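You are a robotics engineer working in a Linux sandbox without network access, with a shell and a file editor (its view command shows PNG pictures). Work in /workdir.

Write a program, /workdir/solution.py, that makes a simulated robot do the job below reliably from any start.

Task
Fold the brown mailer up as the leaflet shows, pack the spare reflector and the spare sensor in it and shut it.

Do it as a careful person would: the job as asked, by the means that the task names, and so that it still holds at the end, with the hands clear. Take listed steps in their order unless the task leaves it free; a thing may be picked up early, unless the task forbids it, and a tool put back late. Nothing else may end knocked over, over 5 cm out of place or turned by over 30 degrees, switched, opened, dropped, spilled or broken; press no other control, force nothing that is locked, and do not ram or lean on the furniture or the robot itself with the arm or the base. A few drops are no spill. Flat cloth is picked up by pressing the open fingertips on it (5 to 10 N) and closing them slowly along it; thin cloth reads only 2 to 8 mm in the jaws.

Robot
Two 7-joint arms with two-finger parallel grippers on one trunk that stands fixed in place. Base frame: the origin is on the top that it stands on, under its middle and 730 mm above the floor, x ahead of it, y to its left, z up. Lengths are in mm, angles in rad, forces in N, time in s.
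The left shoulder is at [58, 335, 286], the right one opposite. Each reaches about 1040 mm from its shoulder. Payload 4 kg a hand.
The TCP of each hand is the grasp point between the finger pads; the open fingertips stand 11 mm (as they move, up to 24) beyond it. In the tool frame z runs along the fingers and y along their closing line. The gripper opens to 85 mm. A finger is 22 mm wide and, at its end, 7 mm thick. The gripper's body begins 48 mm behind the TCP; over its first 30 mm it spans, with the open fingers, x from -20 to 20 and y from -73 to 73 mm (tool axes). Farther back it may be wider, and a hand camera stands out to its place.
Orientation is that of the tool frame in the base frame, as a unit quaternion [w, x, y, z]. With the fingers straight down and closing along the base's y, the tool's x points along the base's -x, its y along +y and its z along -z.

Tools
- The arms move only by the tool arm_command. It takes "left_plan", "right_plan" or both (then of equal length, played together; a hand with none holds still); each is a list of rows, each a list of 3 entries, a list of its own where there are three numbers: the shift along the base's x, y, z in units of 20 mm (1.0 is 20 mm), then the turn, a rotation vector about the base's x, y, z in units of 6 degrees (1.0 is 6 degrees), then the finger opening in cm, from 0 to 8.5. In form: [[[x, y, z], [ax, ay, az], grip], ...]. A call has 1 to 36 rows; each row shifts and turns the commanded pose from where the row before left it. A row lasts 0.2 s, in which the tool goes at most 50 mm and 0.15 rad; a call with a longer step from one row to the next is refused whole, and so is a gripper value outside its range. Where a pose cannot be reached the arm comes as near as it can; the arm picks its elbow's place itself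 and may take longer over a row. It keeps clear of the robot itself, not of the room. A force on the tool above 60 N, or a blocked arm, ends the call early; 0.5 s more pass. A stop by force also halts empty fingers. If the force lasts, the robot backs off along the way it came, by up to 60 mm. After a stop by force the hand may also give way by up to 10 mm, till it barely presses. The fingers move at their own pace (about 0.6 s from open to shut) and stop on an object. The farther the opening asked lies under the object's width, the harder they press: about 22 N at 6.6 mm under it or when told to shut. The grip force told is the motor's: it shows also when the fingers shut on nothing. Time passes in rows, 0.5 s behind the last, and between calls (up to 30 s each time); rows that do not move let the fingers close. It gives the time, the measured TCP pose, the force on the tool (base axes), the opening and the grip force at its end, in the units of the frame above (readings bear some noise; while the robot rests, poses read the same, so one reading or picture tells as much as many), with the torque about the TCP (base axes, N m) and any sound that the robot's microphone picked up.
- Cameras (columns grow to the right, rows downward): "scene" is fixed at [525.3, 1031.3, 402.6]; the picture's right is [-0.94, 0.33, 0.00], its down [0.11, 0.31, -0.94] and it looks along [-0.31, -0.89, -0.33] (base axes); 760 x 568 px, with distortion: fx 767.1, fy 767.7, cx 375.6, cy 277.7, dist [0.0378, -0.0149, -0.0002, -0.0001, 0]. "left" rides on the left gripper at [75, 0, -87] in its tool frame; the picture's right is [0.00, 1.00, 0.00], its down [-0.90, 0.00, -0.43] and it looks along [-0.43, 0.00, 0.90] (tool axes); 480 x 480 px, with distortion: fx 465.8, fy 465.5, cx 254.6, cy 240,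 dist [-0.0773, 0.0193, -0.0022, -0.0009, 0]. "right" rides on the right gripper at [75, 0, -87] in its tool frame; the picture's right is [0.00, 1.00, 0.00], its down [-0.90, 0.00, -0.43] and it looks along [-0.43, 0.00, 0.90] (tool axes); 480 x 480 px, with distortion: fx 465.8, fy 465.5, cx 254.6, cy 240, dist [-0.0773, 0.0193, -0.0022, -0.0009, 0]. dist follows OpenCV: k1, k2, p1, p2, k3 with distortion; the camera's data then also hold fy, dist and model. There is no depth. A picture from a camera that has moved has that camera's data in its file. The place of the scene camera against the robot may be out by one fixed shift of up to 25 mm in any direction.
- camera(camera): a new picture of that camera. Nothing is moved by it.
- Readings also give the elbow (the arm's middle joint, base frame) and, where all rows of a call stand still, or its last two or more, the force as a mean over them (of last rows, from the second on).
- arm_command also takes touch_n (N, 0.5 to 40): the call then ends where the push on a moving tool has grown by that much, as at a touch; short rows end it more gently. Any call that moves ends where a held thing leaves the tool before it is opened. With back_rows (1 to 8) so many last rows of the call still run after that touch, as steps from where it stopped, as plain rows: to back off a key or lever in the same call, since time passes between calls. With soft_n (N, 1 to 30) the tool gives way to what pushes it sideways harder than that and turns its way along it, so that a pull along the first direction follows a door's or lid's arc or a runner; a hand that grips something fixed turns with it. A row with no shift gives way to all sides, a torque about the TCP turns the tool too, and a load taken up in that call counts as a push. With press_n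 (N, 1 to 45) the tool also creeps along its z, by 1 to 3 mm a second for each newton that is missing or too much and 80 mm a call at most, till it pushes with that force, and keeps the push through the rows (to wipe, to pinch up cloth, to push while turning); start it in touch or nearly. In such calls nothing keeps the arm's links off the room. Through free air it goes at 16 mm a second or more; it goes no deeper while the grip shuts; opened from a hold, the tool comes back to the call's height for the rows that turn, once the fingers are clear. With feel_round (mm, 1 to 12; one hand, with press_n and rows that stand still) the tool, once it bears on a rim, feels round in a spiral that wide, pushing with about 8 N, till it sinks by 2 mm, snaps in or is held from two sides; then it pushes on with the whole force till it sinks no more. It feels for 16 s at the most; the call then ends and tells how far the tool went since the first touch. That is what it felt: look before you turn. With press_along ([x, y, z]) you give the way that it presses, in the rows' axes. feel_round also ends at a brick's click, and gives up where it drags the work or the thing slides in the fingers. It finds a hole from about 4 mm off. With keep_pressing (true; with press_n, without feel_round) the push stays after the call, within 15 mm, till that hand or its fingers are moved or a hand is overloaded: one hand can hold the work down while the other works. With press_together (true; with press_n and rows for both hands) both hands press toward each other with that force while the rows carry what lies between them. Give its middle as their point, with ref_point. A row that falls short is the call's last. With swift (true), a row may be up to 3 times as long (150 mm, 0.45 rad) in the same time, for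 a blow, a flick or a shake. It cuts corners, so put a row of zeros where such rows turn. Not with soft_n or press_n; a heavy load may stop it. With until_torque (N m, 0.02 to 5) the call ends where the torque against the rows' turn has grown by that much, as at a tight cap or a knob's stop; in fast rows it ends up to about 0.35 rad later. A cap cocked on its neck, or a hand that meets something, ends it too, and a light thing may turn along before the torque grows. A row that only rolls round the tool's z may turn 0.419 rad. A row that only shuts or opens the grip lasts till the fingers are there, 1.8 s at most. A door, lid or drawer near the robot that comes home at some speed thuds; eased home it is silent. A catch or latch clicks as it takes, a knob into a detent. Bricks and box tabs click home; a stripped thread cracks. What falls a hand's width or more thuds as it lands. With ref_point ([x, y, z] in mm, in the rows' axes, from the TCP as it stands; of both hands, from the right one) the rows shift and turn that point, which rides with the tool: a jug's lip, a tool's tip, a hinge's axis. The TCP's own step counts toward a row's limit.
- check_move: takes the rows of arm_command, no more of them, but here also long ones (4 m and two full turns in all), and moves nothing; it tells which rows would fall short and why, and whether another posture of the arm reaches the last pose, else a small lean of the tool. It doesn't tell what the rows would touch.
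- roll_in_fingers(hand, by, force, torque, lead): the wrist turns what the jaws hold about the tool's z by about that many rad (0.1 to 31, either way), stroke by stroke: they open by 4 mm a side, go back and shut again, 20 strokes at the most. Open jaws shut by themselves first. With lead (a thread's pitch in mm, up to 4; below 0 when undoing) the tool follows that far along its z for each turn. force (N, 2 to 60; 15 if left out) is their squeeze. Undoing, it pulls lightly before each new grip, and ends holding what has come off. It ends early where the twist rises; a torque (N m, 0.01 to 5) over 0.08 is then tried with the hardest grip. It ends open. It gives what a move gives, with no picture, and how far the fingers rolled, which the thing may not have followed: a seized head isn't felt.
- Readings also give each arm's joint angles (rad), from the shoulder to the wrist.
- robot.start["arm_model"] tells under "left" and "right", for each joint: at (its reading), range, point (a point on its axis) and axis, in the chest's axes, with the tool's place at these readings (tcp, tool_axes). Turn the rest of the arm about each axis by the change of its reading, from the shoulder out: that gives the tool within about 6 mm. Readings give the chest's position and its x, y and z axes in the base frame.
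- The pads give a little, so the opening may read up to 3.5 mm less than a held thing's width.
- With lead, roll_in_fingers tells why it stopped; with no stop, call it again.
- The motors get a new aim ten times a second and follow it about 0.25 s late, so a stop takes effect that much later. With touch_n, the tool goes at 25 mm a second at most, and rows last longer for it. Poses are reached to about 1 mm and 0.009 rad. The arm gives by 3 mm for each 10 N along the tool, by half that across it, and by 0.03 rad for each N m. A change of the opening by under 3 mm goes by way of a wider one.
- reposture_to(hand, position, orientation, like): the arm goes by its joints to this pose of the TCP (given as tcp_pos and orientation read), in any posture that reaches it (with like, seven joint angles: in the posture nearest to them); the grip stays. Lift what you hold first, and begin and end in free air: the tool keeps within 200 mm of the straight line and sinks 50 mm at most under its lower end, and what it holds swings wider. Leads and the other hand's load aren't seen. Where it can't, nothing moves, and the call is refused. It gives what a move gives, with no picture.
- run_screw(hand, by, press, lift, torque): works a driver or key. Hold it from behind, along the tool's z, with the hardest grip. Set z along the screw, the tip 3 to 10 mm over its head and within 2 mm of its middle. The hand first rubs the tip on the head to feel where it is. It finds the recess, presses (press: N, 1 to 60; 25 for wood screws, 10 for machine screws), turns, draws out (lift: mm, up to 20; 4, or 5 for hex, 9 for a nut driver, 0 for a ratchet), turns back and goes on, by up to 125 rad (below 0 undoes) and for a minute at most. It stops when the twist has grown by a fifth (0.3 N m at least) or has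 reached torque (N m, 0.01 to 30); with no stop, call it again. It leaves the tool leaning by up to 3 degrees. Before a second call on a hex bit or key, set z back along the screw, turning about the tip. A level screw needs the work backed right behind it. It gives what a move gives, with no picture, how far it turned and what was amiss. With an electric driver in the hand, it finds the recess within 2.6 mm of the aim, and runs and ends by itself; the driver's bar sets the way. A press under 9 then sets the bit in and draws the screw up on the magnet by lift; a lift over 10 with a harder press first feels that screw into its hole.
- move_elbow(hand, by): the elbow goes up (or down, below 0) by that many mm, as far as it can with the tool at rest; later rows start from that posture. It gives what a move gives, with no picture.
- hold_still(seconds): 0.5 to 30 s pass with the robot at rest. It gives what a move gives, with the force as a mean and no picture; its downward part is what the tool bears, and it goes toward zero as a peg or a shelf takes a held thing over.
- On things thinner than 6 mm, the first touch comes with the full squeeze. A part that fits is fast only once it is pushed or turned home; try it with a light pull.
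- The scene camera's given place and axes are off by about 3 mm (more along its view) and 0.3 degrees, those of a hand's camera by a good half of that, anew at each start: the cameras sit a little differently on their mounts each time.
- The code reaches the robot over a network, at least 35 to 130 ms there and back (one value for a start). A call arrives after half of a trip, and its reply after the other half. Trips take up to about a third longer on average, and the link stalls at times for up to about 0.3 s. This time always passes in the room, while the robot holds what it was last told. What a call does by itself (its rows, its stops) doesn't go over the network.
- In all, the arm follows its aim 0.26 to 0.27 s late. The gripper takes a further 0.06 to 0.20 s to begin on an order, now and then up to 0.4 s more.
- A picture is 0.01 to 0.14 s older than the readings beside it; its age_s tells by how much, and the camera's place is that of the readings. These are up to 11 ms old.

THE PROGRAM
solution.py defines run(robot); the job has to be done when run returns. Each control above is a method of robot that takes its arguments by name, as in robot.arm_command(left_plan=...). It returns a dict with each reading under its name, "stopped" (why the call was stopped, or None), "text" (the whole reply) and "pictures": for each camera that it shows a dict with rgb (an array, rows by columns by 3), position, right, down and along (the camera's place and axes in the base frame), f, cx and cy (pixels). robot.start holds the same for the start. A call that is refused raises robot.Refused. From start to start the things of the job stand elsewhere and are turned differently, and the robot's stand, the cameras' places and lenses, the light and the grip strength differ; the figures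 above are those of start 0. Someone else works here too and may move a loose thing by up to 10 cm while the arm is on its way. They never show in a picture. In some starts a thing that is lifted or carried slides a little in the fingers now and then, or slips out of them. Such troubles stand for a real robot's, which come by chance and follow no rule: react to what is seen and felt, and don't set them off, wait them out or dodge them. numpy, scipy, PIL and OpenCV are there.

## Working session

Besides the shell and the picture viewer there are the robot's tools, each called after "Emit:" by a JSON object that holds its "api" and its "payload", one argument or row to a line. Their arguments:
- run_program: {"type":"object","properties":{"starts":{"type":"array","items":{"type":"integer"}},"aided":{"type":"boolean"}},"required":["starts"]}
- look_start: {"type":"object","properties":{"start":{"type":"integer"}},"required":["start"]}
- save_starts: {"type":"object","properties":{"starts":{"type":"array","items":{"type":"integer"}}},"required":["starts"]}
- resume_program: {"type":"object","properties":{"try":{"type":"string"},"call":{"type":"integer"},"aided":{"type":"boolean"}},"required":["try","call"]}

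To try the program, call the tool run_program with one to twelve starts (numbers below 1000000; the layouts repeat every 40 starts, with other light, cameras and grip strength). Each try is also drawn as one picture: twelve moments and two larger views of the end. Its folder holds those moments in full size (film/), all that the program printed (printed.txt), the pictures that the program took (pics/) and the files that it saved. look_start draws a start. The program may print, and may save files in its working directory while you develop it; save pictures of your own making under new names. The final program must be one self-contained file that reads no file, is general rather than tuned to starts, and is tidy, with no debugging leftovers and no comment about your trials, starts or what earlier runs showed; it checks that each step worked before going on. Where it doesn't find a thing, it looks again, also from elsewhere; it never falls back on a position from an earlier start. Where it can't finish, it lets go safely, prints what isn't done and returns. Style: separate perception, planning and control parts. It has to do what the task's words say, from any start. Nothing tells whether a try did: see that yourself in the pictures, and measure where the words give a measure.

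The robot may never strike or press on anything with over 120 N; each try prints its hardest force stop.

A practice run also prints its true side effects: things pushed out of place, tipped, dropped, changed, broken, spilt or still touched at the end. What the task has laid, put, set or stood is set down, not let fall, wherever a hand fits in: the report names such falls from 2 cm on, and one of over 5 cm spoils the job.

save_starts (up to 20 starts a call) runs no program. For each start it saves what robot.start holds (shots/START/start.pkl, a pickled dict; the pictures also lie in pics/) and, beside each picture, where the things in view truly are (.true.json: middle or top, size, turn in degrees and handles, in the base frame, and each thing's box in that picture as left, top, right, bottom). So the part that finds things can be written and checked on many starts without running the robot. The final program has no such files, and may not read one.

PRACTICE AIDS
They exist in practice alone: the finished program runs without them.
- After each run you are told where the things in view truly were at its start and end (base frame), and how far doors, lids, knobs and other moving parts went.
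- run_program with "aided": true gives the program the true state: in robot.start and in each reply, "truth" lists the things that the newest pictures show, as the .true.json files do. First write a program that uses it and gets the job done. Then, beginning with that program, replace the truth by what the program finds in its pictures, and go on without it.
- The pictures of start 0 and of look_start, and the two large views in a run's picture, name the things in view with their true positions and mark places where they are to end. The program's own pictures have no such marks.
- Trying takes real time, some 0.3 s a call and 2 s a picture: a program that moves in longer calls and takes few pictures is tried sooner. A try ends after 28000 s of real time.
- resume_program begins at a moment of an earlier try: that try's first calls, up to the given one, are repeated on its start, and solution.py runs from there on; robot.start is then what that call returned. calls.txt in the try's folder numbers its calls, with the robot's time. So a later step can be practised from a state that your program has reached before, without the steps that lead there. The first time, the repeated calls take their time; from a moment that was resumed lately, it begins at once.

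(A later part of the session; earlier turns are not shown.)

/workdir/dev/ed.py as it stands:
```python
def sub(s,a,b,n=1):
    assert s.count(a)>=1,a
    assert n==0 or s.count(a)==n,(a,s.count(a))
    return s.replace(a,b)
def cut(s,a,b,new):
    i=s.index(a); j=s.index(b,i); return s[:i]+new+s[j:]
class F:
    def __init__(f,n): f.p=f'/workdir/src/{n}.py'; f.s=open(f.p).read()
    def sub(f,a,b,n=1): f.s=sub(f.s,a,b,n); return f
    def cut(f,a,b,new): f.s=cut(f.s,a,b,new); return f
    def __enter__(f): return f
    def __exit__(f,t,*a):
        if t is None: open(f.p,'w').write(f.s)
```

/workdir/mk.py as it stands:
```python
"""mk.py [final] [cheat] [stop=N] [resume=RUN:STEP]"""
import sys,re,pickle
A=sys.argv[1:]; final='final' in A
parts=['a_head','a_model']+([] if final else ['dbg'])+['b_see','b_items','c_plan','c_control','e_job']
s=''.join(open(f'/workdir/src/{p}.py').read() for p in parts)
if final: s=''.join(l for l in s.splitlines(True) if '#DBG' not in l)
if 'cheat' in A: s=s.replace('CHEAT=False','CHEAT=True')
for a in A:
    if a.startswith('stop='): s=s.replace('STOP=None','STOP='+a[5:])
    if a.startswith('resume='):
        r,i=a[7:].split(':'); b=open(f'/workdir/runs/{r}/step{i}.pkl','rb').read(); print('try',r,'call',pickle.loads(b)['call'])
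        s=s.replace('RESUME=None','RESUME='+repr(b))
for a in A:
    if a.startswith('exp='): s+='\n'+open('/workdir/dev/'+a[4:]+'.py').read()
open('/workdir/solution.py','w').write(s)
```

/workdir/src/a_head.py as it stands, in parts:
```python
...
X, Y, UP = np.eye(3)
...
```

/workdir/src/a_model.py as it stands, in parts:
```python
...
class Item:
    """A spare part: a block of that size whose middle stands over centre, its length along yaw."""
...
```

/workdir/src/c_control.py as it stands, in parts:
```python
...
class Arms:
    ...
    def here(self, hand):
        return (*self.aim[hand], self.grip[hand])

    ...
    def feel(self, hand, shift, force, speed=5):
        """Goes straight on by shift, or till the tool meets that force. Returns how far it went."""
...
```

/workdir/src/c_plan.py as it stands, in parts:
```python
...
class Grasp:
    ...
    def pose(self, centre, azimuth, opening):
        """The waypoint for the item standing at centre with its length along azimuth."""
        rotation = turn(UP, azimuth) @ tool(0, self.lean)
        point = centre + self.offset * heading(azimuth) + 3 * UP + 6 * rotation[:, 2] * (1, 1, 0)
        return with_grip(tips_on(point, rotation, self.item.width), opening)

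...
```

```bash
cd /workdir && python3 - <<'E'
import sys; sys.path.insert(0,'dev')
from ed import F
with F('c_plan') as f:
    f.sub('''            y = min(easel[:, 1].min(initial=np.inf) - 280, -150)
            places = {"flat": (min(380, self.wall - 260), y), "rising": (440, y), "wings": (285, -150),
                      "tuck": (min(245, self.wall - 395), -140), "shut": (min(190, self.wall - 460), -160)}
''','''            corner = easel[:, 1].min(initial=np.inf)
            y = min(corner - 280, -150)
            places = {"flat": (min(380, self.wall - 260), y), "rising": (440, y), "wings": (285, -150),
                      "tuck": (min(245, self.wall - 395), -140), "shut": (min(190, self.wall - 460), min(corner - 180, -160))}
''')
with F('e_job') as f:
    f.sub('''            hand, self.held = self.held.hand, None
            self.arms.feel(hand, -self.arms.here(hand)[0][2] * UP, 4)
''','''            hand, item, self.held = self.held.hand, self.held.item, None
            self.arms.feel(hand, -self.arms.here(hand)[0][2] * UP, 4)
            self.items[item.name] = Item(item.name, self.arms.pose(hand)[0], item.yaw)
''')
    f.sub('tries=4','tries=6')
E
python3 mk.py && cat src/b_see.py
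```

```text
# ------------------------------------------------------------------------------------------
# Perception
# ------------------------------------------------------------------------------------------

CARD_TINT = vec(1.0, 0.82, 0.595)
CAMERA_PLACE = vec(75, 0, -87)
CAMERA_AXES = tool_frame(vec(-0.43, 0, 0.9), Y)
MOUNT_ERROR = vec(1.7, 1.7, 2.5, 0.18, 0.18, 0.18)
COARSE = 2
LOWEST_FOLD = {"front ear": -60, "lid": -21, "tuck": -15}


class View:
    """A hand camera's picture. mount corrects the camera's place and axes, gain its colour cast."""

    def __init__(self, camera, picture, opening, mount=np.zeros(6), gain=np.ones(3)):
        self.camera, self.picture = camera, picture
        self.given = vec(*picture["position"]), np.column_stack([picture[k] for k in ("right", "down", "along")])
        self.set_mount(mount)
        fingers = [(part - CAMERA_PLACE) @ CAMERA_AXES @ self.axes.T + self.position for part in finger_parts(opening)]
        self.clear = cv2.dilate(self.fill(fingers), np.ones((9, 9))) == 0
        self.set_gain(gain)

    def set_mount(self, mount):
        position, axes = self.given
        self.position, self.axes = position + axes @ mount[:3], axes @ turn(mount[3:])

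    def set_gain(self, gain):
        self.rgb = (np.asarray(self.picture["rgb"]) * gain).astype(np.float32)
        red, green, blue = np.moveaxis(np.log(cv2.GaussianBlur(self.rgb, (0, 0), 0.8) + 4), 2, 0)
        self.warmth, self.greenness = red - blue, green - (red + blue) / 2
        lit = self.clear & (self.rgb.max(2) > 30)
        self.card = lit & (self.warmth > 0.3) & (self.warmth < 0.85) & (abs(self.greenness - 0.07) < 0.13)
        self.blue = lit & (self.warmth < -0.03) & (abs(self.greenness) < 0.1)
        self.tan = np.where(self.clear, self.rgb[..., 0] - self.rgb[..., 2], np.nan)
        known = cv2.morphologyEx((self.card | self.blue).astype(np.uint8), cv2.MORPH_CLOSE, np.ones((7, 7)))
        contrast = np.tanh(cv2.morphologyEx(red, cv2.MORPH_GRADIENT, np.ones((3, 3))) / 0.2) - 0.45
        self.area_evidence, self.line_evidence = (
            cv2.resize(image, None, fx=1 / COARSE, fy=1 / COARSE, interpolation=cv2.INTER_AREA)
            for image in (1.1 * self.card - 0.9 * self.blue - 0.1 * self.clear, contrast * known))

    def project(self, points):
        """Pixels of points; far outside the picture for those that the camera does not face."""
        local = (points - self.position) @ self.axes
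        depth = np.maximum(local[..., 2], 1)
        x, y = local[..., 0] / depth, local[..., 1] / depth
        k1, k2, p1, p2, k3 = self.picture.get("dist", np.zeros(5))
        r2 = np.minimum(x * x + y * y, 1)
        radial = 1 + r2 * (k1 + r2 * (k2 + r2 * k3))
        near = r2 < 1
        column = x * radial + near * (2 * p1 * x * y + p2 * (r2 + 2 * x * x))
        row = y * radial + near * (2 * p2 * x * y + p1 * (r2 + 2 * y * y))
        focus = self.picture["f"], self.picture.get("fy", self.picture["f"])
        return np.stack([column, row], -1) * focus + (self.picture["cx"], self.picture["cy"])

    def sample(self, image, pixels, outside=0.0):
        pixels = np.clip(pixels, -1e4, 1e4).astype(np.float32)
        return cv2.remap(image.astype(np.float32), pixels[..., 0], pixels[..., 1], cv2.INTER_LINEAR,
                         borderValue=(outside,) * 4)

    def on_plane(self, image, grid, height, outside=0.0):
        """The image as it lies on the level plane at that height."""
        return self.sample(image, self.project(grid.points + height * UP), outside)

    def fill(self, bodies, shrink=1):
        """The mask of these convex bodies, each given by its corners."""
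        mask = np.zeros(np.array(np.shape(self.picture["rgb"])[:2]) // shrink, np.uint8)
        for corners in bodies:
            pixels = (np.clip(self.project(corners), -2e4, 2e4) + 0.5) / shrink - 0.5
            cv2.fillPoly(mask, [cv2.convexHull(np.round(pixels * 8).astype(np.int32))], 1, shift=3)
        return mask

    def rays(self, rows, columns):
        x, y = (columns - self.picture["cx"]) / self.picture["f"], (rows - self.picture["cy"]) / self.picture["f"]
        return np.column_stack([x, y, np.ones(len(x))]) @ self.axes.T


class Grid:
    """Square cells on the bench's plane; rows go along y and columns along x."""

    def __init__(self, centre, half, cell):
        self.cell = cell
        self.corner = vec(*centre[:2]) - half
        xs, ys = (self.corner[k] + cell * np.arange(int(2 * half[k] / cell) + 1) for k in (0, 1))
        self.points = np.stack([*np.meshgrid(xs, ys), np.zeros((len(ys), len(xs)))], -1)

    def cells(self, points):
        return (np.asarray(points)[..., :2] - self.corner) / self.cell

    def fill(self, polygons):
        mask = np.zeros(self.points.shape[:2], np.uint8)
        for polygon in polygons:
            cv2.fillPoly(mask, [np.round(self.cells(polygon) * 8).astype(np.int32)], 1, shift=3)
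        return mask


BENCH = Grid((250, 0), vec(500, 900), 5)


def search_blank(views):
    """The flat blank's rough place from anywhere on the bench, and the share of it that shows as card."""
    card = sum(view.on_plane(view.card, BENCH, CARD) for view in views)
    blue = sum(view.on_plane(view.blue, BENCH, CARD) for view in views)
    evidence = ((card - blue) / np.maximum(card + blue, 1) - 0.2 * (card + blue < 0.5)).astype(np.float32)
    window, best = Grid((0, 0), vec(350, 350), BENCH.cell), (-1, None)
    for yaw in range(-180, 180, 3):
        shape = window.fill(Mailer({"x": 0, "y": 0, "yaw": yaw}).outlines().values()).astype(np.float32)
        score = cv2.filter2D(evidence, -1, shape / shape.sum(), borderType=cv2.BORDER_CONSTANT)
        row, column = np.unravel_index(score.argmax(), score.shape)
        if score[row, column] > best[0]:
            x, y, _ = BENCH.points[row, column]
            best = score[row, column], Mailer({"x": x, "y": y, "yaw": yaw})
    return best[1], best[0]


def blank_edges():
    """Points along the panels' edges: the panel's number, the point and the outward direction."""
    edges = []
    for number, (*_, outline) in enumerate(PANELS.values()):
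        for a, b in zip(outline, np.roll(outline, -1, 0)):
            for point in np.linspace(a, b, int(np.linalg.norm(b - a) // 7) + 2)[1:-1]:
                u, v, _ = abs(point)
                tab_or_notch = (u > 238 and 20 < v < 50) or (u < 14 and v > 120)
                if number and not tab_or_notch:
                    outward = np.cross(unit(b - a), UP)
                    edges.append((number, point + 0.3 * outward, outward))
    return tuple(map(np.array, zip(*edges)))


EDGE_PANEL, EDGE_POINT, EDGE_OUTWARD = blank_edges()


def place_points(mailer, panels, points):
    rotations, shifts = map(np.array, zip(*mailer.placements().values()))
    return np.einsum("nij,nj->ni", rotations[panels], points) + shifts[panels]


def render(view, mailer):
    """A coarse picture of the mailer, in which each flat stretch of card has its own number."""
    labels, nearest = np.zeros(view.area_evidence.shape, np.uint8), np.full(view.area_evidence.shape, np.inf)
    numbers = {}
    for name, corners in mailer.slabs().items():
        parent = PANELS[name][0]
        numbers[name] = numbers[parent] if parent and abs(mailer[name]) < 50 else len(numbers) + 1
        rows, columns = np.nonzero(view.fill([corners], COARSE))
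        normal, depths = corners[len(corners) // 2] - corners[0], (corners - view.position) @ view.axes[:, 2]
        slant = view.rays(COARSE * (rows + 0.5), COARSE * (columns + 0.5)) @ normal
        depth = (corners.mean(0) - view.position) @ normal / np.where(slant == 0, 1e-9, slant)
        depth = np.clip(depth, depths.min(), depths.max())
        ahead = depth < nearest[rows, columns]
        labels[rows[ahead], columns[ahead]], nearest[rows[ahead], columns[ahead]] = numbers[name], depth[ahead]
    return labels


def match_edges(view, mailer, reach):
    """Where the picture shows the mailer's silhouette, within reach mm of where it is expected."""
    middle = place_points(mailer, EDGE_PANEL, EDGE_POINT)
    normal = place_points(mailer, EDGE_PANEL, EDGE_POINT + UP) - middle
    sight = view.position - middle
    distance = np.linalg.norm(sight, axis=1)
    facing = (sight * normal).sum(1) / distance
    local = EDGE_POINT + np.sign(facing)[:, None] * UP * CARD / 2
    pixels = view.project(place_points(mailer, EDGE_PANEL, local))
    along = view.project(place_points(mailer, EDGE_PANEL, local + np.cross(UP, EDGE_OUTWARD))) - pixels
    outward = view.project(place_points(mailer, EDGE_PANEL, local + EDGE_OUTWARD)) - pixels
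    across = along[:, ::-1] * (1, -1) / (np.linalg.norm(along, axis=1, keepdims=True) + 1e-9)
    across *= np.sign((across * outward).sum(1, keepdims=True))
    scale = view.picture["f"] / distance
    longest = np.ceil(min(2 * reach, 18)) + 5
    steps = np.arange(-longest, longest + 0.1, 0.5)
    lines = pixels[:, None] + steps[:, None] * across[:, None]
    tan = view.sample(view.tan, lines, np.nan)
    card = view.sample(view.card, lines)
    drop = np.zeros_like(tan)
    drop[:, 6:-2] = (tan[:, 4:-4] - tan[:, 8:]) / np.maximum(tan[:, :-8], 15) * (card[:, :-8] > 0.9)
    drop = np.nan_to_num(drop)
    offset = abs(steps) / np.maximum(reach * scale, 2.5)[:, None]
    peak = np.clip((drop * (offset < 1) * (1 - 0.4 * offset ** 2)).argmax(1), 1, len(steps) - 2)
    before, top, after = (drop[np.arange(len(peak)), peak + k] for k in (-1, 0, 1))
    found = steps[peak] + 0.25 * (before - after) / np.minimum(before - 2 * top + after, -1e-6)
    beyond = pixels[:, None] + (scale[:, None] * (3, 6))[..., None] * across[:, None]
    good = (top > 0.25) & (top >= before) & (top >= after) & (abs(facing) > 0.1)
    good &= view.sample(view.fill(mailer.slabs().values()), beyond).max(1) < 0.5
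    return EDGE_PANEL[good], local[good], (pixels + found[:, None] * across)[good], across[good] / scale[good, None]


def refine_mailer(views, mailer, spread, reaches=(8, 5, 3, 2), mounts=None):
    """Fits the values named in spread to the edges seen; with mounts, also the cameras' mounts."""
    names, cameras = list(spread), list(mounts or ())
    prior = np.concatenate([[mailer[name] for name in names]] + [np.zeros(6) for _ in cameras])
    sigma = np.concatenate([list(spread.values())] + [MOUNT_ERROR for _ in cameras])
    values = np.concatenate([prior[:len(names)]] + [mounts[camera] for camera in cameras])

    def apply(values):
        for camera, mount in zip(cameras, values[len(names):].reshape(-1, 6)):
            mounts[camera] = mount
            for view in views:
                if view.camera == camera:
                    view.set_mount(mount)
        return mailer.changed(dict(zip(names, values)))

    def errors(values, matches):
        fitted = apply(values)
        return np.concatenate([((view.project(place_points(fitted, panels, local)) - target) * across).sum(1)
                               for view, (panels, local, target, across) in zip(views, matches)])

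    for reach in reaches:
        matches = [match_edges(view, apply(values), reach) for view in views]
        error = errors(values, matches)
        slopes = np.column_stack([(errors(values + 0.01 * step, matches) - error) / 0.01
                                  for step in np.eye(len(values))])
        change = np.zeros(len(values))
        for width in reach * vec(1, 0.6, 0.4, 0.3, 0.3):
            weight = 0.3 / (1 + ((error + slopes @ change) / width) ** 2) ** 2
            certainty = slopes.T @ (slopes * weight[:, None]) + np.diag(sigma ** -2.0)
            change = np.linalg.solve(certainty, (prior - values) / sigma ** 2 - slopes.T @ (weight * error))
        values = values + change
    return apply(values)


def agreement(views, mailer, lines):
    """How well the mailer's silhouette, and if asked the lines between its panels, fit the views."""
    score = 0.0
    for view in views:
        pixel = COARSE * np.linalg.norm(view.position - mailer.origin) / view.picture["f"]
        labels = render(view, mailer) if lines else view.fill(mailer.slabs().values(), COARSE)
        score += view.area_evidence[labels > 0].sum() * pixel ** 2 / 60
        if lines:
            score += view.line_evidence[cv2.morphologyEx(labels, cv2.MORPH_GRADIENT, np.ones((3, 3))) > 0].sum() * pixel / 8
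    return score


def mismatch(views, mailer):
    """The share of the mailer's silhouette that shows bare bench, or that card beside it would add."""
    wrong = total = 0
    for view in views:
        shape = view.fill(mailer.slabs().values())
        core, rim, near = (cv2.erode(shape, np.ones((5, 5))), cv2.dilate(shape, np.ones((5, 5))),
                           cv2.dilate(shape, np.ones((41, 41))))
        core &= 1 - view.fill([mailer.inside()])
        wrong += view.blue[core > 0].sum() + view.card[near > rim].sum()
        total += view.card[shape > 0].sum()
    return (wrong + 1) / (total + 1)


def track_mailer(views, mailer, doubts=(), shift=0):
    """The mailer as the views show it. The folds named in doubts may be far from what was expected;
    shift is how far it may have slid beyond a few mm."""
    def scan(name, candidates, lines):
        scores = [agreement(views, mailer.changed({name: value}), lines) - abs(value - expected[name]) / 30
                  for value in candidates]
        return mailer.changed({name: candidates[np.argmax(scores)]})

    expected = mailer
    for reach in (shift, shift / 2, shift / 4, shift / 8) if shift else ():
        for name, size in (("x", 1), ("y", 1), ("yaw", 0.4)):
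            mailer = scan(name, mailer[name] + size * np.linspace(-reach, reach, 21), False)
    for lines in (False, True):
        for name in doubts:
            lowest = LOWEST_FOLD.get(name if isinstance(name, str) else name[0], 0)
            mailer = scan(name, np.append(np.arange(lowest, 100, 3), expected[name]), lines)
        spread = {name: 3 for name in list(PANELS)[1:] if mailer[name] > 3 or name in doubts}
        mailer = refine_mailer(views, mailer, {"x": 6, "y": 6, "yaw": 2, **spread}, (4, 3, 2) if lines else (10, 6, 4))
    return mailer


def card_gain(views, mailer):
    """The channel gains that give the card in these views its known tint."""
    pixels = np.concatenate([view.rgb[(view.fill(mailer.outlines().values()) > 0) & view.card] for view in views])
    pixels = pixels[pixels[:, 0] <= max(245, np.percentile(pixels[:, 0], 10))] if len(pixels) else pixels
    if len(pixels) < 2000:
        return np.ones(3)
    gain = CARD_TINT / np.median(pixels, 0)
    return gain / gain.mean()


def bench_map(views, mailer):
    """The cells that show as the mailer's bench with nothing standing on it."""
    blank = BENCH.fill(mailer.outlines().values())
    seen = (sum(view.on_plane(view.blue, BENCH, 0) for view in views) > 0.5) | (blank > 0)
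    seen = cv2.morphologyEx(seen.astype(np.uint8), cv2.MORPH_CLOSE, np.ones((3, 3)))
    _, parts = cv2.connectedComponents(cv2.morphologyEx(seen, cv2.MORPH_OPEN, np.ones((5, 5))))
    return parts == np.bincount(parts[blank > 0]).argmax()


def far_edge(bench):
    """The points (x, y) at which the free bench ends ahead of the robot, from right to left."""
    lengths = binary_fill_holes(bench)[:, BENCH.points[0, :, 0] >= 280].cumprod(1).sum(1)
    return np.column_stack([280 + BENCH.cell * (lengths - 0.5), BENCH.points[:, 0, 1]])[lengths > 0]
```

Emit:
{"api": "run_program", "payload": {
  "starts": [81,83,85,90,92,93,94,95,96,97,99,129],
  "aided": true
}}

```text
start 81: the program ran to its end; ended at 702 s after 290 calls; force stops 0; side effects: none; picture: runs/075_start81/film.png
truly, at the start (base frame, mm): brown mailer middle [258.0, -129.0, 2.0], turned 106.0 degrees; spare reflector middle [48.0, 200.0, 9.0], turned -154.0 degrees; brown mailer inside top [254.0, -130.0, 3.0], turned 106.0 degrees; spare sensor middle [272.0, -446.0, 11.0], turned -43.0 degrees; brown mailer right front ear middle [315.0, 27.0, 2.0], turned to -0.0 degrees (shut 90.0, open 0.0); brown mailer front wall middle [352.0, -103.0, 2.0], turned to 0.0 degrees (shut 90.0, open 0.0); brown mailer right outer wall middle [220.0, 6.0, 2.0], turned to 0.0 degrees (shut 90.0, open 0.0); brown mailer right wall top middle [211.0, 39.0, 2.0], turned to 0.0 degrees (shut 90.0, open 0.0); brown mailer right inner wall middle [202.0, 72.0, 2.0], turned to 0.0 degrees (shut 90.0, open 0.0); brown mailer left front ear middle [388.0, -233.0, 2.0], turned to -0.0 degrees (shut 90.0, open 0.0); brown mailer right back ear middle [129.0, -25.0, 2.0], turned to 0.0 degrees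 (shut 90.0, open 0.0); brown mailer back wall middle [164.0, -155.0, 2.0], turned to -0.0 degrees (shut 90.0, open 0.0); brown mailer left outer wall middle [296.0, -264.0, 2.0], turned to 0.0 degrees (shut 90.0, open 0.0); brown mailer left wall top middle [305.0, -297.0, 2.0], turned to 0.0 degrees (shut 90.0, open 0.0); brown mailer left inner wall middle [314.0, -330.0, 2.0], turned to 0.0 degrees (shut 90.0, open 0.0); lid middle [280.0, -860.0, 22.0], turned -90.0 degrees
truly, at the end (base frame, mm): brown mailer middle [282.0, 2.0, 2.0], turned 89.0 degrees; brown mailer right wall top middle [284.0, 107.0, 65.0], turned to 90.6 degrees (shut 90.0, open 0.0); brown mailer left wall top middle [279.0, -103.0, 65.0], turned to 90.6 degrees (shut 90.0, open 0.0); brown mailer left front ear middle [318.0, -104.0, 33.0], turned to 89.6 degrees (shut 90.0, open 0.0); brown mailer right front ear middle [323.0, 107.0, 33.0], turned to 89.6 degrees (shut 90.0, open 0.0); brown mailer right outer wall middle [284.0, 111.0, 33.0], turned to 89.5 degrees (shut 90.0, open 0.0); brown mailer right lid wing middle [281.0, 100.0, 39.0], turned to 89.0 degrees (shut 90.0, open 0.0); brown mailer left outer wall middle [279.0, -106.0, 33.0], turned to 89.5 degrees (shut 90.0, open 0.0); brown mailer left lid wing middle [277.0, -95.0, 39.0], turned to 89.0 degrees (shut 90.0, open 0.0); brown mailer right inner wall middle [284.0, 104.0, 33.0], turned to 88.7 degrees (shut 90.0, open 0.0); brown mailer left inner wall middle [280.0, -99.0, 33.0], turned to 88.7 degrees (shut 90.0, open 0.0); brown mailer lid middle [278.0, 2.0, 62.0], turned to 93.9 degrees (shut 90.0, open 0.0); brown mailer front wall middle [350.0, 1.0, 33.0], turned to 86.9 degrees (shut 90.0, open 0.0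); brown mailer tuck flap middle [344.0, 1.0, 32.0], turned to 85.3 degrees (shut 90.0, open 0.0); brown mailer back wall middle [214.0, 4.0, 33.0], turned to 88.1 degrees (shut 90.0, open 0.0)
truly, parts that move: brown mailer right front ear turns from 90 (shut) to 0 (open) degrees: -0 at the start, -78.9 to 172 on the way, 89.6 at the end; brown mailer front wall turns from 90 (shut) to 0 (open) degrees: 0 at the start, 0 to 161.8 on the way, 86.9 at the end; brown mailer right outer wall turns from 90 (shut) to 0 (open) degrees: 0 at the start, -0.1 to 90.4 on the way, 89.5 at the end; brown mailer right wall top turns from 90 (shut) to 0 (open) degrees: 0 at the start, 0 to 93.8 on the way, 90.6 at the end; brown mailer right inner wall turns from 90 (shut) to 0 (open) degrees: 0 at the start, 0 to 110.4 on the way, 88.7 at the end; brown mailer left front ear turns from 90 (shut) to 0 (open) degrees: -0 at the start, -78.9 to 167.3 on the way, 89.6 at the end; brown mailer right back ear turns from 90 (shut) to 0 (open) degrees: 0 at the start, 0 to 172 on the way, 89.6 at the end; brown mailer back wall turns from 90 (shut) to 0 (open) degrees: -0 at the start, -0 to 89.9 on the way, 88.1 at the end
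clear away: no hand can take the reflector
Done: the mailer is folded, packed and shut.

start 83: the program ran to its end; ended at 788 s after 300 calls; force stops 0; side effects: none; picture: runs/075_start83/film.png
truly, at the start (base frame, mm): brown mailer middle [177.0, 94.0, 2.0], turned -115.0 degrees; spare reflector middle [163.0, -202.0, 9.0], turned -124.0 degrees; brown mailer inside top [180.0, 93.0, 3.0], turned -115.0 degrees; spare sensor middle [313.0, 364.0, 11.0], turned -155.0 degrees; brown mailer lid middle [352.0, 11.0, 2.0], turned to -0.0 degrees (shut 90.0, open 0.0); leaflet middle [496.0, 413.0, 133.0], turned -88.0 degrees; brown mailer tuck flap middle [436.0, -29.0, 2.0], turned to -0.0 degrees (shut 90.0, open 0.0); brown mailer right lid wing middle [302.0, -98.0, 2.0], turned to 0.0 degrees (shut 90.0, open 0.0); brown mailer back wall middle [265.0, 52.0, 2.0], turned to -0.0 degrees (shut 90.0, open 0.0); brown mailer left lid wing middle [405.0, 119.0, 2.0], turned to 0.0 degrees (shut 90.0, open 0.0); brown mailer right back ear middle [206.0, -69.0, 2.0], turned to 0.0 degrees (shut 90.0, open 0.0); brown mailer left back ear middle [322.0, 175.0, 2.0], turned to 0.0 degrees (shut 90.0, open 0.0); brown mailer right outer wall middle [117.0, -32.0, 2.0], turned to 0.0 degrees (shut 90.0, open 0.0); brown mailer left outer wall middle [237.0, 221.0, 2.0], turned to 0.0 degrees (shut 90.0, open 0.0); brown mailer right wall top middle [102.0, -63.0, 2.0], turned to 0.0 degrees (shut 90.0, open 0.0); brown mailer left wall top middle [252.0, 252.0, 2.0], turned to 0.0 degrees (shut 90.0, open 0.0)
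truly, at the end (base frame, mm): brown mailer middle [190.0, -161.0, 2.0], turned 90.0 degrees; brown mailer left wall top middle [189.0, -266.0, 64.0], turned to 91.5 degrees (shut 90.0, open 0.0); brown mailer right wall top middle [190.0, -56.0, 65.0], turned to 87.0 degrees (shut 90.0, open 0.0); brown mailer left front ear middle [228.0, -267.0, 34.0], turned to 89.5 degrees (shut 90.0, open 0.0); brown mailer right front ear middle [230.0, -56.0, 34.0], turned to 89.5 degrees (shut 90.0, open 0.0); brown mailer left outer wall middle [189.0, -270.0, 33.0], turned to 89.5 degrees (shut 90.0, open 0.0); brown mailer left lid wing middle [185.0, -259.0, 39.0], turned to 89.0 degrees (shut 90.0, open 0.0); brown mailer right outer wall middle [190.0, -53.0, 33.0], turned to 89.5 degrees (shut 90.0, open 0.0); brown mailer right lid wing middle [187.0, -64.0, 39.0], turned to 89.0 degrees (shut 90.0, open 0.0); brown mailer left inner wall middle [189.0, -263.0, 33.0], turned to 87.9 degrees (shut 90.0, open 0.0); brown mailer right inner wall middle [190.0, -60.0, 34.0], turned to 92.3 degrees (shut 90.0, open 0.0); brown mailer lid middle [185.0, -161.0, 62.0], turned to 94.4 degrees (shut 90.0, open 0.0); brown mailer front wall middle [259.0, -162.0, 33.0], turned to 84.9 degrees (shut 90.0, open 0.0); brown mailer tuck flap middle [252.0, -162.0, 32.0], turned to 84.7 degrees (shut 90.0, open 0.0); brown mailer back wall middle [122.0, -161.0, 33.0], turned to 87.6 degrees (shut 90.0, open 0.0)
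truly, parts that move: brown mailer lid turns from 90 (shut) to 0 (open) degrees: -0 at the start, -23.6 to 94.4 on the way, 94.4 at the end; brown mailer tuck flap turns from 90 (shut) to 0 (open) degrees: -0 at the start, -0 to 111.7 on the way, 84.7 at the end; brown mailer right lid wing turns from 90 (shut) to 0 (open) degrees: 0 at the start, 0 to 95.4 on the way, 89 at the end; brown mailer back wall turns from 90 (shut) to 0 (open) degrees: -0 at the start, -0.1 to 90.3 on the way, 87.6 at the end; brown mailer left lid wing turns from 90 (shut) to 0 (open) degrees: 0 at the start, 0 to 96.2 on the way, 89 at the end; brown mailer right back ear turns from 90 (shut) to 0 (open) degrees: 0 at the start, 0 to 172 on the way, 89.6 at the end; brown mailer left back ear turns from 90 (shut) to 0 (open) degrees: 0 at the start, 0 to 172 on the way, 89.6 at the end; brown mailer right outer wall turns from 90 (shut) to 0 (open) degrees: 0 at the start, -0.1 to 90.4 on the way, 89.5 at the end
Done: the mailer is folded, packed and shut.

start 85: the program ran to its end; ended at 430 s after 168 calls; force stops 0; side effects: none; picture: runs/075_start85/film.png
truly, at the start (base frame, mm): brown mailer middle [275.0, -140.0, 2.0], turned 80.0 degrees; spare reflector middle [343.0, 246.0, 9.0], turned 114.0 degrees; brown mailer inside top [271.0, -139.0, 3.0], turned 80.0 degrees; spare sensor middle [260.0, -510.0, 11.0], turned 31.0 degrees; brown mailer right front ear middle [395.0, -24.0, 2.0], turned to -0.0 degrees (shut 90.0, open 0.0); brown mailer front wall middle [372.0, -157.0, 2.0], turned to 0.0 degrees (shut 90.0, open 0.0); lid middle [330.0, -860.0, 22.0], turned -90.0 degrees; brown mailer right outer wall middle [300.0, -2.0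, 2.0], turned to 0.0 degrees (shut 90.0, open 0.0); brown mailer right wall top middle [307.0, 32.0, 2.0], turned to 0.0 degrees (shut 90.0, open 0.0); brown mailer right inner wall middle [313.0, 66.0, 2.0], turned to 0.0 degrees (shut 90.0, open 0.0); dustpan middle [470.0, -950.0, 399.0], turned -90.0 degrees; brown mailer left front ear middle [346.0, -290.0, 2.0], turned to -0.0 degrees (shut 90.0, open 0.0); brown mailer left inner wall middle [238.0, -345.0, 2.0], turned to 0.0 degrees (shut 90.0, open 0.0); penetrating oil can middle [330.0, -860.0, -51.0], turned -90.0 degrees; brown mailer left wall top middle [244.0, -312.0, 2.0], turned to 0.0 degrees (shut 90.0, open 0.0)
truly, at the end (base frame, mm): brown mailer middle [283.0, 0.0, 2.0], turned 90.0 degrees; spare reflector middle [310.0, 318.0, 9.0], turned 0.0 degrees; brown mailer inside top [279.0, 0.0, 3.0], turned 90.0 degrees; spare sensor middle [260.0, -510.0, 11.0], turned 31.0 degrees; brown mailer right inner wall middle [283.0, 123.0, 71.0], turned to 60.3 degrees (shut 90.0, open 0.0); brown mailer right wall top middle [283.0, 150.0, 52.0], turned to 42.0 degrees (shut 90.0, open 0.0); brown mailer right back ear middle [216.0, 106.0, 44.0], turned to 89.3 degrees (shut 90.0, open 0.0); brown mailer right lid wing middle [125.0, 121.0, 93.0], turned to -1.4 degrees (shut 90.0, open 0.0); brown mailer left back ear middle [216.0, -105.0, 44.0], turned to 89.2 degrees (shut 90.0, open 0.0); brown mailer left front ear middle [321.0, -108.0, 33.0], turned to 85.0 degrees (shut 90.0, open 0.0); brown mailer right outer wall middle [283.0, 129.0, 25.0], turned to 48.8 degrees (shut 90.0, open 0.0); brown mailer right front ear middle [321.0, 107.0, 33.0], turned to 86.5 degrees (shut 90.0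, open 0.0); brown mailer left lid wing middle [125.0, -120.0, 94.0], turned to 0.1 degrees (shut 90.0, open 0.0); brown mailer lid middle [126.0, 1.0, 93.0], turned to 0.3 degrees (shut 90.0, open 0.0); brown mailer left outer wall middle [282.0, -140.0, 2.0], turned to 0.5 degrees (shut 90.0, open 0.0); brown mailer left inner wall middle [282.0, -205.0, 18.0], turned to 29.5 degrees (shut 90.0, open 0.0)
truly, parts that move: brown mailer right front ear turns from 90 (shut) to 0 (open) degrees: -0 at the start, -78.9 to 170.4 on the way, 86.5 at the end; brown mailer front wall turns from 90 (shut) to 0 (open) degrees: 0 at the start, 0 to 161.8 on the way, 86.8 at the end; brown mailer right outer wall turns from 90 (shut) to 0 (open) degrees: 0 at the start, -0.1 to 90.4 on the way, 48.8 at the end; brown mailer right wall top turns from 90 (shut) to 0 (open) degrees: 0 at the start, 0 to 77 on the way, 42 at the end; brown mailer right inner wall turns from 90 (shut) to 0 (open) degrees: 0 at the start, 0 to 110.1 on the way, 60.3 at the end; brown mailer left front ear turns from 90 (shut) to 0 (open) degrees: -0 at the start, -78.9 to 167.1 on the way, 85 at the end; brown mailer left inner wall turns from 90 (shut) to 0 (open) degrees: 0 at the start, 0 to 65.7 on the way, 29.5 at the end; brown mailer left wall top turns from 90 (shut) to 0 (open) degrees: 0 at the start, 0 to 12.2 on the way, 0.8 at the end
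Not done: the first side wall (the side wall did not click home), and all that comes after it.

start 90: the program ran to its end; ended at 654 s after 262 calls; force stops 1, the hardest at 60 N; side effects: none; picture: runs/075_start90/film.png
truly, at the start (base frame, mm): brown mailer middle [227.0, -67.0, 2.0], turned 85.0 degrees; spare reflector middle [82.0, 166.0, 9.0], turned 148.0 degrees; brown mailer inside top [223.0, -67.0, 3.0], turned 85.0 degrees; spare sensor middle [171.0, -426.0, 11.0], turned 168.0 degrees; dustpan middle [370.0, -900.0, 399.0], turned -90.0 degrees; brown mailer front wall middle [324.0, -76.0, 2.0], turned to 0.0 degrees (shut 90.0, open 0.0); brown mailer right front ear middle [335.0, 58.0, 2.0], turned to -0.0 degrees (shut 90.0, open 0.0); brown mailer right outer wall middle [239.0, 72.0, 2.0], turned to 0.0 degrees (shut 90.0, open 0.0); brown mailer right wall top middle [243.0, 107.0, 2.0], turned to 0.0 degrees (shut 90.0, open 0.0); brown mailer left front ear middle [311.0, -210.0, 2.0], turned to -0.0 degrees (shut 90.0, open 0.0); brown mailer right inner wall middle [246.0, 141.0, 2.0], turned to 0.0 degrees (shut 90.0, open 0.0); brown mailer left outer wall middle [214.0, -207.0, 2.0], turned to 0.0 degrees (shut 90.0, open 0.0); brown mailer back wall middle [129.0, -58.0, 2.0], turned to -0.0 degrees (shut 90.0, open 0.0); brown mailer right back ear middle [143.0, 76.0, 2.0], turned to 0.0 degrees (shut 90.0, open 0.0); brown mailer left wall top middle [211.0, -241.0, 2.0], turned to 0.0 degrees (shut 90.0, open 0.0); brown mailer left inner wall middle [208.0, -276.0, 2.0], turned to 0.0 degrees (shut 90.0, open 0.0)
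truly, at the end (base frame, mm): brown mailer middle [273.0, 0.0, 2.0], turned 90.0 degrees; brown mailer right wall top middle [273.0, 105.0, 64.0], turned to 92.1 degrees (shut 90.0, open 0.0); brown mailer left wall top middle [273.0, -106.0, 65.0], turned to 91.0 degrees (shut 90.0, open 0.0); brown mailer right front ear middle [312.0, 105.0, 34.0], turned to 89.5 degrees (shut 90.0, open 0.0); brown mailer left front ear middle [313.0, -106.0, 34.0], turned to 89.5 degrees (shut 90.0, open 0.0); brown mailer right outer wall middle [273.0, 108.0, 33.0], turned to 89.5 degrees (shut 90.0, open 0.0); brown mailer right lid wing middle [268.0, 97.0, 38.0], turned to 89.0 degrees (shut 90.0, open 0.0); brown mailer left outer wall middle [273.0, -109.0, 33.0], turned to 89.5 degrees (shut 90.0, open 0.0); brown mailer right inner wall middle [273.0, 101.0, 33.0], turned to 87.2 degrees (shut 90.0, open 0.0); brown mailer left lid wing middle [268.0, -98.0, 38.0], turned to 89.0 degrees (shut 90.0, open 0.0); brown mailer left inner wall middle [273.0, -102.0, 33.0], turned to 88.3 degrees (shut 90.0, open 0.0); brown mailer lid middle [267.0, -1.0, 62.0], turned to 95.8 degrees (shut 90.0, open 0.0); brown mailer front wall middle [342.0, 0.0, 33.0], turned to 85.1 degrees (shut 90.0, open 0.0); brown mailer tuck flap middle [334.0, 0.0, 32.0], turned to 83.1 degrees (shut 90.0, open 0.0); brown mailer back wall middle [204.0, -1.0, 33.0], turned to 86.2 degrees (shut 90.0, open 0.0)
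truly, parts that move: brown mailer front wall turns from 90 (shut) to 0 (open) degrees: 0 at the start, 0 to 161.8 on the way, 85.1 at the end; brown mailer right front ear turns from 90 (shut) to 0 (open) degrees: -0 at the start, -78.8 to 166.5 on the way, 89.5 at the end; brown mailer right outer wall turns from 90 (shut) to 0 (open) degrees: 0 at the start, -0.1 to 90.4 on the way, 89.5 at the end; brown mailer right wall top turns from 90 (shut) to 0 (open) degrees: 0 at the start, 0 to 93.9 on the way, 92.1 at the end; brown mailer left front ear turns from 90 (shut) to 0 (open) degrees: -0 at the start, -78.8 to 167.6 on the way, 89.5 at the end; brown mailer right inner wall turns from 90 (shut) to 0 (open) degrees: 0 at the start, 0 to 106.3 on the way, 87.2 at the end; brown mailer left outer wall turns from 90 (shut) to 0 (open) degrees: 0 at the start, -0.1 to 90.4 on the way, 89.5 at the end; brown mailer back wall turns from 90 (shut) to 0 (open) degrees: -0 at the start, -0 to 88.9 on the way, 86.2 at the end
Done: the mailer is folded, packed and shut.

start 92: the program ran to its end; ended at 690 s after 268 calls; force stops 0; side effects: none; picture: runs/075_start92/film.png
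truly, at the start (base frame, mm): brown mailer middle [229.0, -113.0, 2.0], turned 77.0 degrees; spare reflector middle [176.0, 210.0, 9.0], turned 5.0 degrees; brown mailer inside top [225.0, -112.0, 3.0], turned 77.0 degrees; spare sensor middle [216.0, -619.0, 11.0], turned -33.0 degrees; brown mailer right front ear middle [354.0, -3.0, 2.0], turned to -0.0 degrees (shut 90.0, open 0.0); brown mailer front wall middle [324.0, -135.0, 2.0], turned to 0.0 degrees (shut 90.0, open 0.0); lid middle [280.0, -910.0, 22.0], turned -90.0 degrees; brown mailer right outer wall middle [260.0, 24.0, 2.0], turned to 0.0 degrees (shut 90.0, open 0.0); brown mailer right wall top middle [268.0, 58.0, 2.0], turned to 0.0 degrees (shut 90.0, open 0.0); brown mailer right inner wall middle [276.0, 91.0, 2.0], turned to 0.0 degrees (shut 90.0, open 0.0); brown mailer left front ear middle [292.0, -266.0, 2.0], turned to -0.0 degrees (shut 90.0, open 0.0); leaflet middle [-171.0, -509.0, 133.0], turned 89.0 degrees
truly, at the end (base frame, mm): brown mailer middle [281.0, 0.0, 2.0], turned 90.0 degrees; brown mailer left wall top middle [282.0, -105.0, 64.0], turned to 91.5 degrees (shut 90.0, open 0.0); brown mailer right wall top middle [281.0, 105.0, 64.0], turned to 92.7 degrees (shut 90.0, open 0.0); brown mailer right front ear middle [319.0, 105.0, 33.0], turned to 89.6 degrees (shut 90.0, open 0.0); brown mailer left front ear middle [320.0, -105.0, 33.0], turned to 89.6 degrees (shut 90.0, open 0.0); brown mailer left outer wall middle [282.0, -109.0, 33.0], turned to 89.5 degrees (shut 90.0, open 0.0); brown mailer right outer wall middle [281.0, 108.0, 33.0], turned to 89.6 degrees (shut 90.0, open 0.0); brown mailer left lid wing middle [278.0, -98.0, 39.0], turned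 to 89.0 degrees (shut 90.0, open 0.0); brown mailer right lid wing middle [277.0, 97.0, 39.0], turned to 89.0 degrees (shut 90.0, open 0.0); brown mailer left inner wall middle [282.0, -102.0, 33.0], turned to 87.8 degrees (shut 90.0, open 0.0); brown mailer right inner wall middle [281.0, 101.0, 33.0], turned to 86.6 degrees (shut 90.0, open 0.0); brown mailer lid middle [277.0, 0.0, 62.0], turned to 94.7 degrees (shut 90.0, open 0.0); brown mailer front wall middle [349.0, 0.0, 33.0], turned to 86.9 degrees (shut 90.0, open 0.0); brown mailer tuck flap middle [343.0, 0.0, 32.0], turned to 84.4 degrees (shut 90.0, open 0.0); brown mailer back wall middle [213.0, 0.0, 33.0], turned to 87.3 degrees (shut 90.0, open 0.0)
truly, parts that move: brown mailer right front ear turns from 90 (shut) to 0 (open) degrees: -0 at the start, -78.8 to 172 on the way, 89.6 at the end; brown mailer front wall turns from 90 (shut) to 0 (open) degrees: 0 at the start, 0 to 162 on the way, 86.9 at the end; brown mailer right outer wall turns from 90 (shut) to 0 (open) degrees: 0 at the start, -0.1 to 90.4 on the way, 89.6 at the end; brown mailer right wall top turns from 90 (shut) to 0 (open) degrees: 0 at the start, 0 to 98.4 on the way, 92.7 at the end; brown mailer right inner wall turns from 90 (shut) to 0 (open) degrees: 0 at the start, 0 to 101 on the way, 86.6 at the end; brown mailer left front ear turns from 90 (shut) to 0 (open) degrees: -0 at the start, -78.8 to 166.3 on the way, 89.6 at the end; brown mailer left outer wall turns from 90 (shut) to 0 (open) degrees: 0 at the start, -0.1 to 90.4 on the way, 89.5 at the end; brown mailer left wall top turns from 90 (shut) to 0 (open) degrees: 0 at the start, -0.2 to 93.8 on the way, 91.5 at the end
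Done: the mailer is folded, packed and shut.

start 93: the program ran to its end; ended at 715 s after 286 calls; force stops 1, the hardest at 60 N; side effects: none; picture: runs/075_start93/film.png
truly, at the start (base frame, mm): brown mailer middle [170.0, 22.0, 2.0], turned 84.0 degrees; spare reflector middle [248.0, 326.0, 9.0], turned -58.0 degrees; brown mailer inside top [166.0, 23.0, 3.0], turned 84.0 degrees; spare sensor middle [292.0, -332.0, 11.0], turned 169.0 degrees; brown mailer right front ear middle [279.0, 147.0, 2.0], turned to -0.0 degrees (shut 90.0, open 0.0); brown mailer left front ear middle [253.0, -121.0, 2.0], turned to -0.0 degrees (shut 90.0, open 0.0); brown mailer front wall middle [267.0, 13.0, 2.0], turned to 0.0 degrees (shut 90.0, open 0.0); brown mailer right inner wall middle [190.0, 230.0, 2.0], turned to 0.0 degrees (shut 90.0, open 0.0); brown mailer right wall top middle [187.0, 196.0, 2.0], turned to 0.0 degrees (shut 90.0, open 0.0); brown mailer left outer wall middle [156.0, -117.0, 2.0], turned to 0.0 degrees (shut 90.0, open 0.0); brown mailer right outer wall middle [183.0, 162.0, 2.0], turned to 0.0 degrees (shut 90.0, open 0.0); brown mailer left wall top middle [152.0, -152.0, 2.0], turned to 0.0 degrees (shut 90.0, open 0.0); brown mailer left inner wall middle [149.0, -186.0, 2.0], turned to 0.0 degrees (shut 90.0, open 0.0)
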